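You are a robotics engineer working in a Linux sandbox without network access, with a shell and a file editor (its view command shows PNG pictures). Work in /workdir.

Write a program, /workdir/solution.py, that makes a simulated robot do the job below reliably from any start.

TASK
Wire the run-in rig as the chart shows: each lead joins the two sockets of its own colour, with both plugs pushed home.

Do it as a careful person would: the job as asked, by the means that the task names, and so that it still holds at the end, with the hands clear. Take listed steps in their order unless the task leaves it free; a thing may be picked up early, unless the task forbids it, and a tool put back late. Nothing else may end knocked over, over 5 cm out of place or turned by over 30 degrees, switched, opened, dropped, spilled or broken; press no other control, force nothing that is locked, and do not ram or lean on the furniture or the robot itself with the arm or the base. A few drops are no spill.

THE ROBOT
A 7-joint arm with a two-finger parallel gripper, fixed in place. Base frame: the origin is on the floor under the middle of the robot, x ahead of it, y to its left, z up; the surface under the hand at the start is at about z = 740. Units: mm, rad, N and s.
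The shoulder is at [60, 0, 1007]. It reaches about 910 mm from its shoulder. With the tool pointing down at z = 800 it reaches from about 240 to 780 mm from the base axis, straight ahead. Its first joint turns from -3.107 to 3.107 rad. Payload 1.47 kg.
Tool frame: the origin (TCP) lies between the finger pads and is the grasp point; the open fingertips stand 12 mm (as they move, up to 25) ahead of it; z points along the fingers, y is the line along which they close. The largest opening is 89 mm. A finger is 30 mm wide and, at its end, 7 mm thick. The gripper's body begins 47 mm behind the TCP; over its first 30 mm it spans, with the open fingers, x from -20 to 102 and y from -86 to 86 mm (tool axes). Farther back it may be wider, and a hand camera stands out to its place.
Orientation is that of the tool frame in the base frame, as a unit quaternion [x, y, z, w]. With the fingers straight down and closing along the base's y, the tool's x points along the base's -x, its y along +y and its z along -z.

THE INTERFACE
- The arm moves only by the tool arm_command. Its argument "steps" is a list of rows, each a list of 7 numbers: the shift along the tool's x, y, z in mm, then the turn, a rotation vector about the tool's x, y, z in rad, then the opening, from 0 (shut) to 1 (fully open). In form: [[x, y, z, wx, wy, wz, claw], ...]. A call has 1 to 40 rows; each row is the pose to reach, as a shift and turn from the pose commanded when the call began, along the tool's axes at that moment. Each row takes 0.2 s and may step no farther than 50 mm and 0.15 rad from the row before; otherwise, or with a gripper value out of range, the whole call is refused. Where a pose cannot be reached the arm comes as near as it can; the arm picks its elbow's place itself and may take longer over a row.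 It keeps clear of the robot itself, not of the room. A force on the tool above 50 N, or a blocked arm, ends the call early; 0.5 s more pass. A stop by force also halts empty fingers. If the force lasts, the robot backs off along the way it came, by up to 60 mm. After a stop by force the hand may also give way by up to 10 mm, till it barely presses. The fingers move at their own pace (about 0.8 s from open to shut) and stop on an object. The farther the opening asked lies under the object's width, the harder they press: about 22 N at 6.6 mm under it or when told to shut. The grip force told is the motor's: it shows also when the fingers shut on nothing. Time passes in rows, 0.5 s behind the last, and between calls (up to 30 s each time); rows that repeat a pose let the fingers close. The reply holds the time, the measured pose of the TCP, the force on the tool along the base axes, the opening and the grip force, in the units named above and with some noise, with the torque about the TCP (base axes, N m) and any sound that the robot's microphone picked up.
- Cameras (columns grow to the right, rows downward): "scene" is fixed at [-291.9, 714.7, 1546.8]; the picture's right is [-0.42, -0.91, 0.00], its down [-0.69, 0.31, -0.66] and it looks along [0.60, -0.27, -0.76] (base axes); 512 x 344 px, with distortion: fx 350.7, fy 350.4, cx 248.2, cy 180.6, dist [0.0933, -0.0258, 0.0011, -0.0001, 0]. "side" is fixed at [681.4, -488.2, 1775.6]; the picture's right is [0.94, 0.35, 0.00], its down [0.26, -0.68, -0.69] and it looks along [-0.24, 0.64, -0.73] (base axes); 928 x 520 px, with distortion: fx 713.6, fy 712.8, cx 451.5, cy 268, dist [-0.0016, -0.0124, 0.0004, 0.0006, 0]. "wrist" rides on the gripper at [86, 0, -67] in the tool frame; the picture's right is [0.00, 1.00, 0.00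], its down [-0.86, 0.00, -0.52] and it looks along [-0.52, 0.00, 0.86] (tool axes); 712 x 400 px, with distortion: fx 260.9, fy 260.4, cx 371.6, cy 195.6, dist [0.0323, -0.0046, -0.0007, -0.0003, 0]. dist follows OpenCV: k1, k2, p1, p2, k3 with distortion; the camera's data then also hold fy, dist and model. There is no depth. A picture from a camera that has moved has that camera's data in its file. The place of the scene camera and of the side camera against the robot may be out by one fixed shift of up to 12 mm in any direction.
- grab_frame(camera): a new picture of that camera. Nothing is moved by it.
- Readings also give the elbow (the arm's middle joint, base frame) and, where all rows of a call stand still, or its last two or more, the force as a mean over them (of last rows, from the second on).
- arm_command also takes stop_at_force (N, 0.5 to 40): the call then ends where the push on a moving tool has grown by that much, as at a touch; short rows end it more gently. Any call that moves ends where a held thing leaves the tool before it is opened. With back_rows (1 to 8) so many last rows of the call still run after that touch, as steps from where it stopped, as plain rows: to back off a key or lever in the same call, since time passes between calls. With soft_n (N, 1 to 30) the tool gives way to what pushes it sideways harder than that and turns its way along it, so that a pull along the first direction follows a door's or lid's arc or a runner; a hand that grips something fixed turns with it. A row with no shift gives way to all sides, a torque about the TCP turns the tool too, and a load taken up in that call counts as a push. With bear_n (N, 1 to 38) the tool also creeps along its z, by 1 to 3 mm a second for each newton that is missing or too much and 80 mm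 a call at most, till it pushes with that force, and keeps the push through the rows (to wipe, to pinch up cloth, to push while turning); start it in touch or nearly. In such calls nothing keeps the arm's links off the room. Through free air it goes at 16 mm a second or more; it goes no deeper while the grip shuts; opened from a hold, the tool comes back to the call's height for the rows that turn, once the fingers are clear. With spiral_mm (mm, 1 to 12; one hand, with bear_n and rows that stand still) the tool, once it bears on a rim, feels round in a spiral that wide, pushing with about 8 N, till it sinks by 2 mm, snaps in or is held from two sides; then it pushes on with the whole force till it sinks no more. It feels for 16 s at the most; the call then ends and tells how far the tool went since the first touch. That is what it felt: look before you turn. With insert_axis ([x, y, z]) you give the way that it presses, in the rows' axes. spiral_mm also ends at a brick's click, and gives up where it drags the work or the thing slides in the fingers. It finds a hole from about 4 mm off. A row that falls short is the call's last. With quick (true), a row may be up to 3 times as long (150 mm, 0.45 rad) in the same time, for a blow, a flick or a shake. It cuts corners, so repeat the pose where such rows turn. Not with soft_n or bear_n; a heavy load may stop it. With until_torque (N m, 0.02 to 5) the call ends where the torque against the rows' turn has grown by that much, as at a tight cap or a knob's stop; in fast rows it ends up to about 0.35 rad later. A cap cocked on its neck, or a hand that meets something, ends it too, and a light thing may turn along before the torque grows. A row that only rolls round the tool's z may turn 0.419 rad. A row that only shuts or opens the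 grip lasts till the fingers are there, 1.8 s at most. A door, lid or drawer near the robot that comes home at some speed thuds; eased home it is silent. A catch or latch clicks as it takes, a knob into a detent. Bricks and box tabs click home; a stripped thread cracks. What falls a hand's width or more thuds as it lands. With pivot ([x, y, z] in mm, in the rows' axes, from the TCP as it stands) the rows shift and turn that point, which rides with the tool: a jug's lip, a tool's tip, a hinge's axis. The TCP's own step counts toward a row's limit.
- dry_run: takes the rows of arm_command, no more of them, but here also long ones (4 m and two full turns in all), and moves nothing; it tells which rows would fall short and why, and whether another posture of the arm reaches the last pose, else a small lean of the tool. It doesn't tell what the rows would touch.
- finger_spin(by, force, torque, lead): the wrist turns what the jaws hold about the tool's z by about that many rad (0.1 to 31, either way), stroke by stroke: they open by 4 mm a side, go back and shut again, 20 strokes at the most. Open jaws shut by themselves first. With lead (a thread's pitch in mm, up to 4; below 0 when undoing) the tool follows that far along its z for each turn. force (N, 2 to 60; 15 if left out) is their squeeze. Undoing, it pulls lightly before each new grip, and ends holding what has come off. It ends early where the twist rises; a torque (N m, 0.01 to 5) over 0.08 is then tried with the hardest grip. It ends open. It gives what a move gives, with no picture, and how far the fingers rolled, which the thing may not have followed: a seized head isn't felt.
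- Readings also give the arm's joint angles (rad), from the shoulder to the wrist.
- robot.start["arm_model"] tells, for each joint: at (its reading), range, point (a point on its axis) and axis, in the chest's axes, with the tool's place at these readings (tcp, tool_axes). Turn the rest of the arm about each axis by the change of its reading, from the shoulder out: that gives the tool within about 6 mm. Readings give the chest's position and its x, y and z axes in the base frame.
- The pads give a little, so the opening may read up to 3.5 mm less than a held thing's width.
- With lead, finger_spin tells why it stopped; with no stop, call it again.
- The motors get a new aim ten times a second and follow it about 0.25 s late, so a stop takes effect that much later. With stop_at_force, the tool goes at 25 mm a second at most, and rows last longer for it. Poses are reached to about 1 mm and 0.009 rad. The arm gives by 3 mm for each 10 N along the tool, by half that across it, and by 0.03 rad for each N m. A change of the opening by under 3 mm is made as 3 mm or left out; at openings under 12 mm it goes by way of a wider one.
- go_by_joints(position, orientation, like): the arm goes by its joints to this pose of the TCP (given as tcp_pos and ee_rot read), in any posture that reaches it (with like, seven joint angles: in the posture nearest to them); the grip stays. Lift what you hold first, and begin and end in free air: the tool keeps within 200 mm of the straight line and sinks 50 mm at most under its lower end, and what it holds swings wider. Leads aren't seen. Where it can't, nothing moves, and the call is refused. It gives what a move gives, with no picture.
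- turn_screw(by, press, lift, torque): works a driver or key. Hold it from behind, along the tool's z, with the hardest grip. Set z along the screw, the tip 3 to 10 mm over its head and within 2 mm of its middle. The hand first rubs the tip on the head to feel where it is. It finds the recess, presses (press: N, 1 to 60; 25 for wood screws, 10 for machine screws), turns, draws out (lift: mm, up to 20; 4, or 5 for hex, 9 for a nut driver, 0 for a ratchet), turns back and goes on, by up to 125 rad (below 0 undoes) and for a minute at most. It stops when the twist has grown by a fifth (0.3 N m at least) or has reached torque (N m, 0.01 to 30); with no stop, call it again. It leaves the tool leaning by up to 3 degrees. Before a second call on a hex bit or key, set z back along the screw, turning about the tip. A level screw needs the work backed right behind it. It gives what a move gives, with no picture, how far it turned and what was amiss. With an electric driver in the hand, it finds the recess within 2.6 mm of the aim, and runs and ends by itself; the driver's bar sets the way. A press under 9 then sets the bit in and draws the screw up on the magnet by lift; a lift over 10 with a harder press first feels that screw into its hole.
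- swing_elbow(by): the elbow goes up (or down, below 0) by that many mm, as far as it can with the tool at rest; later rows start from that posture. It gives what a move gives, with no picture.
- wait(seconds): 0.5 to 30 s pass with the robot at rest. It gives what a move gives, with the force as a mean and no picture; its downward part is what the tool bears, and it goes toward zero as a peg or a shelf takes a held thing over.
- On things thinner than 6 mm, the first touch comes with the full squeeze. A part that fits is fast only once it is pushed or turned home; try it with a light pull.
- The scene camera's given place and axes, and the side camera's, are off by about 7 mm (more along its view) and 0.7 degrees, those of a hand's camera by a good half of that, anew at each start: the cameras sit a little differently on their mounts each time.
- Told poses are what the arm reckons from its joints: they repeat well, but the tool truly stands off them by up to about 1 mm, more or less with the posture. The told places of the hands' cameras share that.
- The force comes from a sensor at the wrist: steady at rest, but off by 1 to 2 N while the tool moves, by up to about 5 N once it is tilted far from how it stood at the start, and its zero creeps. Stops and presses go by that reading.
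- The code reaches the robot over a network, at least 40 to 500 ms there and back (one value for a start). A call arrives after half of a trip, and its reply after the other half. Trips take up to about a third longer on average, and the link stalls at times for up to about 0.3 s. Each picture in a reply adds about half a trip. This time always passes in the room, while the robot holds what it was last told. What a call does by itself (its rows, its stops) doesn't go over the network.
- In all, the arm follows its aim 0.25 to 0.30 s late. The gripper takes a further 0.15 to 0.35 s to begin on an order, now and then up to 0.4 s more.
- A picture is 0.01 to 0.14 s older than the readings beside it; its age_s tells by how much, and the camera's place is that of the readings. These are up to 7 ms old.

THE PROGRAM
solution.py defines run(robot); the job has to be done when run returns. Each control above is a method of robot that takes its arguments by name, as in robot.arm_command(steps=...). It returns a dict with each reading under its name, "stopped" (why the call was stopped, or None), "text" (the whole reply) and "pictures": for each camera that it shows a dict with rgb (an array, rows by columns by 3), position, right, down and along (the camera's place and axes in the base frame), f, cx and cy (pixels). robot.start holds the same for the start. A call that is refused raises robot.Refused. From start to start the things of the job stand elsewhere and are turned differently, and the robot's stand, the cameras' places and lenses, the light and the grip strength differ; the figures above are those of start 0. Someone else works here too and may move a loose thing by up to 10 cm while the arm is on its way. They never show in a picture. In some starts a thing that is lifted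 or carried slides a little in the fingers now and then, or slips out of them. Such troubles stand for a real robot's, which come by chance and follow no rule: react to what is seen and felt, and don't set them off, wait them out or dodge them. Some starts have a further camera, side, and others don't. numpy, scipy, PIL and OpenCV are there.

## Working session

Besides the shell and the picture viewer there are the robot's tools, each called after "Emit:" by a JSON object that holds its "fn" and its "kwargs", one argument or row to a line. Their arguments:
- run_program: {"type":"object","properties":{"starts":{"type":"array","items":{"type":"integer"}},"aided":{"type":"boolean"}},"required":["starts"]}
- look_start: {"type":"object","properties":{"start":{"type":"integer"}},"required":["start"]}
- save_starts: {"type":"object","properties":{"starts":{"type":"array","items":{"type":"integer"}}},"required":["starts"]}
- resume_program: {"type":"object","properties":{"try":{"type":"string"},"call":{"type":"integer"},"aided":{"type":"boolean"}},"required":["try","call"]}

Start 0 reads:
t: 0.0
tcp_pos: [378.6, 222.0, 1065.8]
ee_rot: [0.0, 1.0, 0.0, 0.0]
contact_force: [0.0, 0.0, 0.0]
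moment: [0.0, 0.0, 0.0]
opening: 88.8
grasp_force: 0.0
joint angles: [0.974, -0.326, -0.307, 2.07, -0.099, 1.382, -2.442]
elbow: [46.8, -47.1, 1300.8]
chest position: [-0.0, -0.1, 1007.0]
chest axes: [[1.0, 0.0004, 0.0], [-0.0004, 1.0, 0.0], [0.0, 0.0, 1.0]]
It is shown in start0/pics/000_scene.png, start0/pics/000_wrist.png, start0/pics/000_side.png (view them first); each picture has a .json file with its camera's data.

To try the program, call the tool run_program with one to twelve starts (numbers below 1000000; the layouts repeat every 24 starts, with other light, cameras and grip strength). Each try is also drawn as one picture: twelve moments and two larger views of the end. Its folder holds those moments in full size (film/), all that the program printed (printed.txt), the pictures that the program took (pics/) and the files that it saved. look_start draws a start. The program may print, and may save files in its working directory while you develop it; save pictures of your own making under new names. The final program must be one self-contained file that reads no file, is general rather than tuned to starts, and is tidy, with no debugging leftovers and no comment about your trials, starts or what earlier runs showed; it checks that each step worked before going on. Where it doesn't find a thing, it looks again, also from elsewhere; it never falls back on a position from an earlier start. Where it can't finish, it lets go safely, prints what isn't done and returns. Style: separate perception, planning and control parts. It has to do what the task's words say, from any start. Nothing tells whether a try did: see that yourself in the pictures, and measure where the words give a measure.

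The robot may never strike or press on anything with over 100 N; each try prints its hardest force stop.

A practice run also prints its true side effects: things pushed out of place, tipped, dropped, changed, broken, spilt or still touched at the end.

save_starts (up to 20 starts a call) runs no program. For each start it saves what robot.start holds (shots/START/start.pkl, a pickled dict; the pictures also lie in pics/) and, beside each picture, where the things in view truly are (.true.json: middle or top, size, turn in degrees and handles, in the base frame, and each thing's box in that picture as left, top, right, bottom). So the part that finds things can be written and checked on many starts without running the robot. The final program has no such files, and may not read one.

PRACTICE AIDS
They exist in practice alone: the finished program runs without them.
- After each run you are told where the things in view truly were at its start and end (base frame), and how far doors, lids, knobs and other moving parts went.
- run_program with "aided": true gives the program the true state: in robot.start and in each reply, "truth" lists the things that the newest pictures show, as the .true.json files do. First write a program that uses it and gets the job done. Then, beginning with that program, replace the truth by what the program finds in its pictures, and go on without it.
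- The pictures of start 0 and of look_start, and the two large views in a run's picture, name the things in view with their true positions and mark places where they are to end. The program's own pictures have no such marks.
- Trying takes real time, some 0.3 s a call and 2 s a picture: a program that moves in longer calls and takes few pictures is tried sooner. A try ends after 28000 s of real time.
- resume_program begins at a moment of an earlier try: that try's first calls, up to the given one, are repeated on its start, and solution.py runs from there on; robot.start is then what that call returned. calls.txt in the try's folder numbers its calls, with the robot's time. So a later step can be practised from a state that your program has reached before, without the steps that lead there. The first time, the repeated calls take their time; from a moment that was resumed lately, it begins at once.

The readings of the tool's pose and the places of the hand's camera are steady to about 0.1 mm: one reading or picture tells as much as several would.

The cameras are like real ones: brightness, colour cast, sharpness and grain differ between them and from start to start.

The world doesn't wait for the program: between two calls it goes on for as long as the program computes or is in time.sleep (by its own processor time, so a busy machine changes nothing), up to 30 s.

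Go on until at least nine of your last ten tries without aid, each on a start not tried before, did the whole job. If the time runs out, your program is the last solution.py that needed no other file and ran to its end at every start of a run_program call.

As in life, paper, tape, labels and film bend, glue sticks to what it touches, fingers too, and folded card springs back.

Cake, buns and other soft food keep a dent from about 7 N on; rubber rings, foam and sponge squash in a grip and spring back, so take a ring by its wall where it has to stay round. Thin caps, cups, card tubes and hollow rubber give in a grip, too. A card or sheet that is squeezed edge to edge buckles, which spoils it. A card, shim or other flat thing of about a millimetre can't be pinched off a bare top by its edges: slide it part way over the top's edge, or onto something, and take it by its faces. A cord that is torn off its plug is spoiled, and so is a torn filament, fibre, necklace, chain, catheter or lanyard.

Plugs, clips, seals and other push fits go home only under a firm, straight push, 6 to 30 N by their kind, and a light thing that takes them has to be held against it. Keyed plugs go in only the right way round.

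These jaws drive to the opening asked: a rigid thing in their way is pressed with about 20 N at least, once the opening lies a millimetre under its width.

```bash
cd /workdir; ls -laR . | head -50; cat start0/pics/*.json; nproc; free -g; python3 -c "import cv2, numpy, scipy; print(cv2.__version__, numpy.__version__, scipy.__version__)"
```

```text
.:
total 16
drwxr-xr-x  4 agent agent 4096 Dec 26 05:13 .
drwxr-xr-x 22 root  root  4096 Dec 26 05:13 ..
drwxr-xr-x  2 agent agent 4096 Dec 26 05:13 pics
drwxr-xr-x  3 agent agent 4096 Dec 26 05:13 start0

./pics:
total 8
drwxr-xr-x 2 agent agent 4096 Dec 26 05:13 .
drwxr-xr-x 4 agent agent 4096 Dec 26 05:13 ..

./start0:
total 12
drwxr-xr-x 3 agent agent 4096 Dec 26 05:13 .
drwxr-xr-x 4 agent agent 4096 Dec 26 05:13 ..
drwxr-xr-x 2 agent agent 4096 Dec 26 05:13 pics

./start0/pics:
total 1468
drwxr-xr-x 2 agent agent   4096 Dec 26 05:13 .
drwxr-xr-x 3 agent agent   4096 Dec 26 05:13 ..
-rw-r--r-- 1 agent agent    277 Jan  1  1970 000_scene.json
-rw-r--r-- 1 agent agent 298408 Jan  1  1970 000_scene.png
-rw-r--r-- 1 agent agent    275 Jan  1  1970 000_side.json
-rw-r--r-- 1 agent agent 748381 Jan  1  1970 000_side.png
-rw-r--r-- 1 agent agent    272 Jan  1  1970 000_wrist.json
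-rw-r--r-- 1 agent agent 431480 Jan  1  1970 000_wrist.png
{"position": [-291.9, 714.7, 1546.8], "right": [-0.4161, -0.9093, 0.0], "down": [-0.6869, 0.3143, -0.6553], "along": [0.5959, -0.2727, -0.7554], "f": 350.7, "cx": 248.2, "cy": 180.6, "fy": 350.4, "dist": [0.0933, -0.0258, 0.0011, -0.0001, 0], "model": "radial", "age_s": 0.092}{"position": [681.4, -488.2, 1775.6], "right": [0.9354, 0.3536, 0.0], "down": [0.2574, -0.6809, -0.6857], "along": [-0.2424, 0.6414, -0.7279], "f": 713.6, "cx": 451.5, "cy": 268.0, "fy": 712.8, "dist": [-0.0016, -0.0124, 0.0004, 0.0006, 0], "model": "radial", "age_s": 0.068}{"position": [292.1, 221.8, 1132.7], "right": [-0.002, 1.0, 0.0018], "down": [0.8556, 0.0007, 0.5176], "along": [0.5176, 0.0025, -0.8556], "f": 260.9, "cx": 371.6, "cy": 195.6, "fy": 260.4, "dist": [0.0323, -0.0046, -0.0007, -0.0003, 0], "model": "radial", "age_s": 0.088}2
               total        used        free      shared  buff/cache   available
Mem:               3           0           3           0           0           3
Swap:              0           0           0
4.12.0 2.3.5 1.16.1
```

View /workdir/start0/pics/000_scene.png

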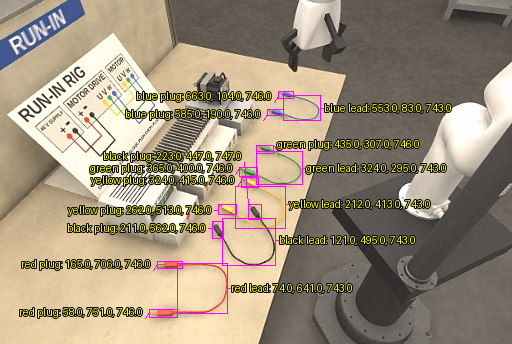

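View /workdir/start0/pics/000_wrist.png

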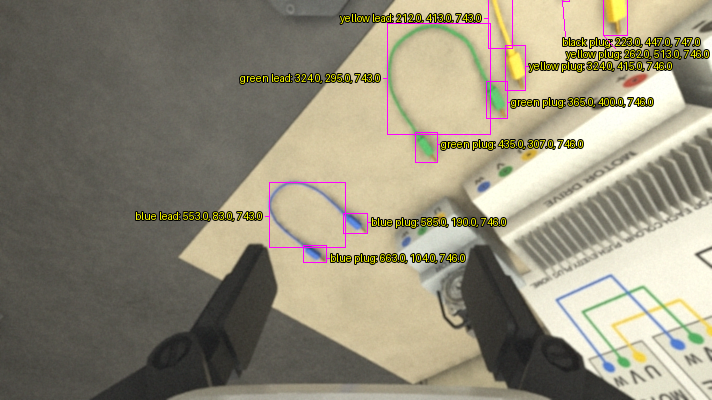

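View /workdir/start0/pics/000_side.png

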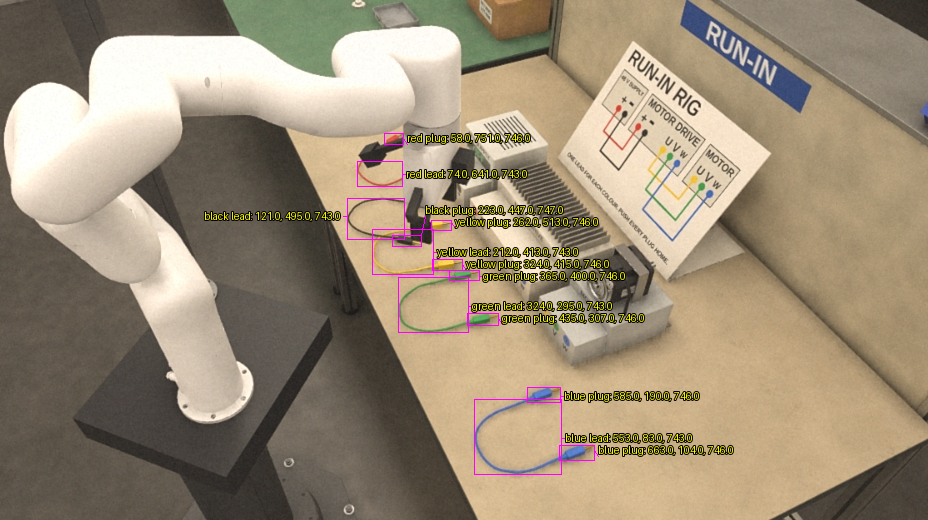

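Emit:
{"fn": "save_starts", "kwargs": {
  "starts": [0,1,2,3,4,5,6,7,8,9,10,11]
}}

```text
shots/0: start.pkl, pics/000_scene.true.json, pics/000_wrist.true.json, pics/000_side.true.json
shots/1: start.pkl, pics/000_scene.true.json, pics/000_wrist.true.json, pics/000_side.true.json
shots/2: start.pkl, pics/000_scene.true.json, pics/000_wrist.true.json, pics/000_side.true.json
shots/3: start.pkl, pics/000_scene.true.json, pics/000_wrist.true.json, pics/000_side.true.json
shots/4: start.pkl, pics/000_scene.true.json, pics/000_wrist.true.json, pics/000_side.true.json
shots/5: start.pkl, pics/000_scene.true.json, pics/000_wrist.true.json, pics/000_side.true.json
shots/6: start.pkl, pics/000_scene.true.json, pics/000_wrist.true.json, pics/000_side.true.json
shots/7: start.pkl, pics/000_scene.true.json, pics/000_wrist.true.json, pics/000_side.true.json
shots/8: start.pkl, pics/000_scene.true.json, pics/000_wrist.true.json, pics/000_side.true.json
shots/9: start.pkl, pics/000_scene.true.json, pics/000_wrist.true.json, pics/000_side.true.json
shots/10: start.pkl, pics/000_scene.true.json, pics/000_wrist.true.json, pics/000_side.true.json
shots/11: start.pkl, pics/000_scene.true.json, pics/000_wrist.true.json, pics/000_side.true.json
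```

```bash
cd /workdir; ls -R shots/0; cat shots/0/pics/000_side.true.json; echo; python3 -c "
import pickle
d=pickle.load(open('shots/0/start.pkl','rb'))
for k,v in d.items():
    if k=='pictures':
        for c,p in v.items(): print(c,{a:(b if a!='rgb' else b.shape) for a,b in p.items()})
    else: print(k,v)
"
```

```text
shots/0:
pics
start.pkl

shots/0/pics:
000_scene.json
000_scene.png
000_scene.true.json
000_side.json
000_side.png
000_side.true.json
000_wrist.json
000_wrist.png
000_wrist.true.json
{"time_s": 0.0, "things": [{"name": "red lead", "centre": [74.0, 641.0, 743.0], "corners": [[154.0, 680.0, 746.0], [47.0, 725.0, 746.0], [24.0, 626.0, 742.0], [98.0, 593.0, 742.0]], "top_z": 746.0, "box": [357, 161, 402, 186]}, {"name": "red plug", "centre": [58.0, 751.0, 746.0], "size": [13.0, 13.0, 60.0], "yaw": -23.0, "tilt": 90, "foot_top_z": [740.0, 753.0], "box": [384, 133, 403, 144]}, {"name": "red plug", "centre": [165.0, 706.0, 746.0], "size": [13.0, 13.0, 60.0], "yaw": -23.0, "tilt": 90, "foot_top_z": [740.0, 753.0]}, {"name": "black lead", "centre": [121.0, 495.0, 743.0], "corners": [[183.0, 559.0, 746.0], [86.0, 530.0, 742.0], [89.0, 455.0, 742.0], [195.0, 444.0, 748.0]], "top_z": 748.0, "box": [347, 198, 404, 239]}, {"name": "black plug", "centre": [211.0, 562.0, 746.0], "size": [13.0, 13.0, 60.0], "yaw": -84.0, "tilt": 90, "foot_top_z": [740.0, 753.0]}, {"name": "black plug", "centre": [223.0, 447.0, 747.0], "size": [13.0, 13.0, 60.0], "yaw": -85.0, "tilt": 88, "foot_top_z": [739.0, 754.0], "box": [392, 235, 421, 246]}, {"name": "yellow lead", "centre": [212.0, 413.0, 743.0], "corners": [[238.0, 498.0, 746.0], [164.0, 439.0, 742.0], [215.0, 360.0, 742.0], [300.0, 400.0, 746.0]], "top_z": 746.0, "box": [372, 229, 433, 274]}, {"name": "yellow plug", "centre":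 [262.0, 513.0, 746.0], "size": [13.0, 13.0, 60.0], "yaw": -58.0, "tilt": 90, "foot_top_z": [740.0, 753.0], "box": [431, 220, 451, 230]}, {"name": "yellow plug", "centre": [324.0, 415.0, 746.0], "size": [13.0, 13.0, 60.0], "yaw": -58.0, "tilt": 90, "foot_top_z": [740.0, 753.0], "box": [432, 259, 462, 270]}, {"name": "green lead", "centre": [324.0, 295.0, 743.0], "corners": [[342.0, 383.0, 746.0], [275.0, 307.0, 742.0], [312.0, 245.0, 742.0], [413.0, 290.0, 746.0]], "top_z": 746.0, "box": [398, 277, 468, 332]}, {"name": "green plug", "centre": [365.0, 400.0, 746.0], "size": [13.0, 13.0, 60.0], "yaw": -53.0, "tilt": 90, "foot_top_z": [740.0, 753.0], "box": [449, 270, 479, 280]}, {"name": "green plug", "centre": [435.0, 307.0, 746.0], "size": [13.0, 13.0, 60.0], "yaw": -53.0, "tilt": 90, "foot_top_z": [740.0, 753.0], "box": [467, 313, 498, 325]}, {"name": "blue lead", "centre": [553.0, 83.0, 743.0], "corners": [[564.0, 171.0, 746.0], [501.0, 90.0, 742.0], [551.0, 33.0, 742.0], [642.0, 85.0, 746.0]], "top_z": 746.0, "box": [474, 399, 561, 474]}, {"name": "blue plug", "centre": [585.0, 190.0, 746.0], "size": [13.0, 13.0, 60.0], "yaw": -48.0, "tilt": 90, "foot_top_z": [740.0, 753.0], "box": [527, 387, 560, 402]}, {"name": "blue plug", "centre": [663.0, 104.0, 746.0], "size": [13.0, 13.0, 60.0], "yaw": -48.0, "tilt": 90, "foot_top_z": [740.0, 753.0], "box": [559, 445, 594, 460]}]}
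stopped None
text t: 0.0
tcp_pos: [378.6, 222.0, 1065.8]
ee_rot: [0.0, 1.0, 0.0, 0.0]
contact_force: [0.0, 0.0, 0.0]
moment: [0.0, 0.0, 0.0]
opening: 88.8
grasp_force: 0.0
joint angles: [0.974, -0.326, -0.307, 2.07, -0.099, 1.382, -2.442]
elbow: [46.8, -47.1, 1300.8]
chest position: [-0.0, -0.1, 1007.0]
chest axes: [[1.0, 0.0004, 0.0], [-0.0004, 1.0, 0.0], [0.0, 0.0, 1.0]]
t 0.0
tcp_pos [378.6, 222.0, 1065.8]
ee_rot [0.0, 1.0, 0.0, 0.0]
contact_force [0.0, 0.0, 0.0]
moment [0.0, 0.0, 0.0]
opening 88.8
grasp_force 0.0
joint angles [0.974, -0.326, -0.307, 2.07, -0.099, 1.382, -2.442]
elbow [46.8, -47.1, 1300.8]
chest position [-0.0, -0.1, 1007.0]
chest axes [[1.0, 0.0004, 0.0], [-0.0004, 1.0, 0.0], [0.0, 0.0, 1.0]]
scene {'position': array([-291.9,  714.7, 1546.8]), 'right': array([-0.4161, -0.9093,  0.    ]), 'down': array([-0.6869,  0.3143, -0.6553]), 'along': array([ 0.5959, -0.2727, -0.7554]), 'f': 350.7, 'cx': 248.2, 'cy': 180.6, 'fy': 350.4, 'dist': array([ 0.0933, -0.0258,  0.0011, -0.0001,  0.    ]), 'model': 'radial', 'age_s': 0.092, 'rgb': (344, 512, 3)}
wrist {'position': array([ 292.1,  221.8, 1132.7]), 'right': array([-0.002 ,  1.    ,  0.0018]), 'down': array([8.556e-01, 7.000e-04, 5.176e-01]), 'along': array([ 0.5176,  0.0025, -0.8556]), 'f': 260.9, 'cx': 371.6, 'cy': 195.6, 'fy': 260.4, 'dist': array([ 0.0323, -0.0046, -0.0007, -0.0003,  0.    ]), 'model': 'radial', 'age_s': 0.088, 'rgb': (400, 712, 3)}
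side {'position': array([ 681.4, -488.2, 1775.6]), 'right': array([0.9354, 0.3536, 0.    ]), 'down': array([ 0.2574, -0.6809, -0.6857]), 'along': array([-0.2424,  0.6414, -0.7279]), 'f': 713.6, 'cx': 451.5, 'cy': 268.0, 'fy': 712.8, 'dist': array([-0.0016, -0.0124,  0.0004,  0.0006,  0.    ]), 'model': 'radial', 'age_s': 0.068, 'rgb': (520, 928, 3)}
arm_model {'at': [0.9732, -0.3255, -0.30753, 2.07048, -0.09913, 1.383, -2.44241], 'range': [[-3.05433, 3.05433], [-2.02458, 2.05949], [-3.05433, 3.05433], [-0.05236, 3.15905], [-3.05433, 3.05433], [-1.65806, 3.10669], [-3.05433, 3.05433]], 'point': [[60.0, 0.0, 0.0], [60.0, 0.0, 0.0], [7.3, -77.5, 277.6], [47.1, -47.2, 293.6], [320.5, 172.8, 305.5], [320.5, 172.8, 305.5], [378.7, 221.8, 208.6]], 'axis': [[0.0, 0.0, 1.0], [-0.8267, 0.5626, 0.0], [-0.18, -0.2644, 0.9475], [-0.6266, 0.7733, 0.0968], [0.7518, 0.6325, -0.1864], [-0.6439, 0.7651, -0.0004], [0.0004, -0.0001, -1.0]], 'slides': [False, False, False, False, False, False, False], 'tcp': [378.7, 221.7, 58.8], 'tool_axes': [[-1.0, -0.0004, -0.0004], [-0.0004, 1.0, -0.0001], [0.0004, -0.0001, -1.0]]}
```

View /workdir/shots/0/pics/000_side.png

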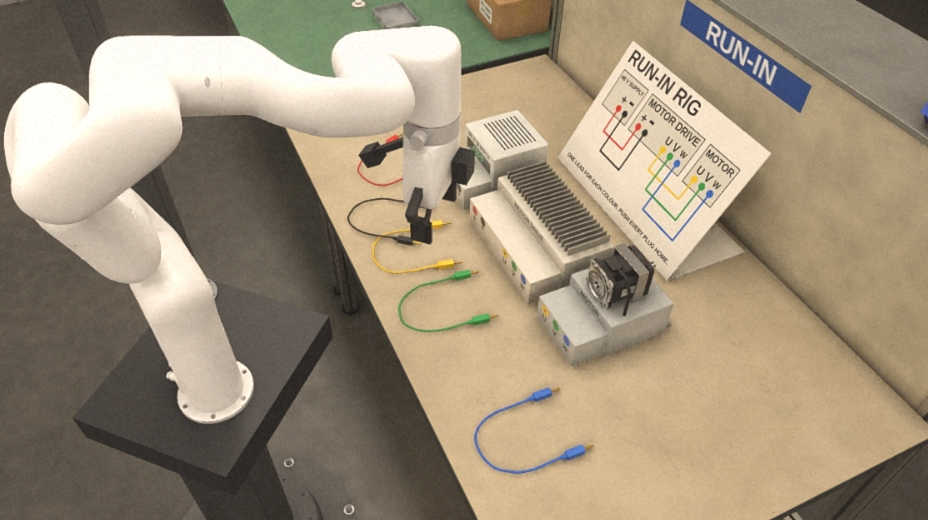

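```bash
cd /workdir; cat > montage.py <<'E'
import sys,cv2,numpy as np
def montage(files,cols,w,out):
    ims=[]
    for f in files:
        im=cv2.imread(f) if isinstance(f,str) else f
        if im is None: im=np.zeros((100,160,3),np.uint8)
        s=w/im.shape[1]; im=cv2.resize(im,None,fx=s,fy=s,interpolation=cv2.INTER_AREA if s<1 else cv2.INTER_CUBIC)
        ims.append(im)
    h=max(i.shape[0] for i in ims)
    rows=(len(ims)+cols-1)//cols
    M=np.zeros((rows*h,cols*w,3),np.uint8)
    for k,i in enumerate(ims):
        r,c=divmod(k,cols); M[r*h:r*h+i.shape[0],c*w:c*w+i.shape[1]]=i[:,:w]
    cv2.imwrite(out,M)
if __name__=='__main__':
    montage(sys.argv[4:],int(sys.argv[2]),int(sys.argv[3]),sys.argv[1])
E
mkdir -p tmp; python3 montage.py tmp/m1.png 3 640 $(for i in 0 1 2 3 4 5 6 7 8 9 10 11; do echo shots/$i/pics/000_side.png; done);  python3 montage.py tmp/m2.png 3 640 $(for i in 0 1 2 3 4 5 6 7 8 9 10 11; do echo shots/$i/pics/000_scene.png; done); python3 montage.py tmp/m3.png 3 640 $(for i in 0 1 2 3 4 5 6 7 8 9 10 11; do echo shots/$i/pics/000_wrist.png; done)
```

```text
(no output)
```

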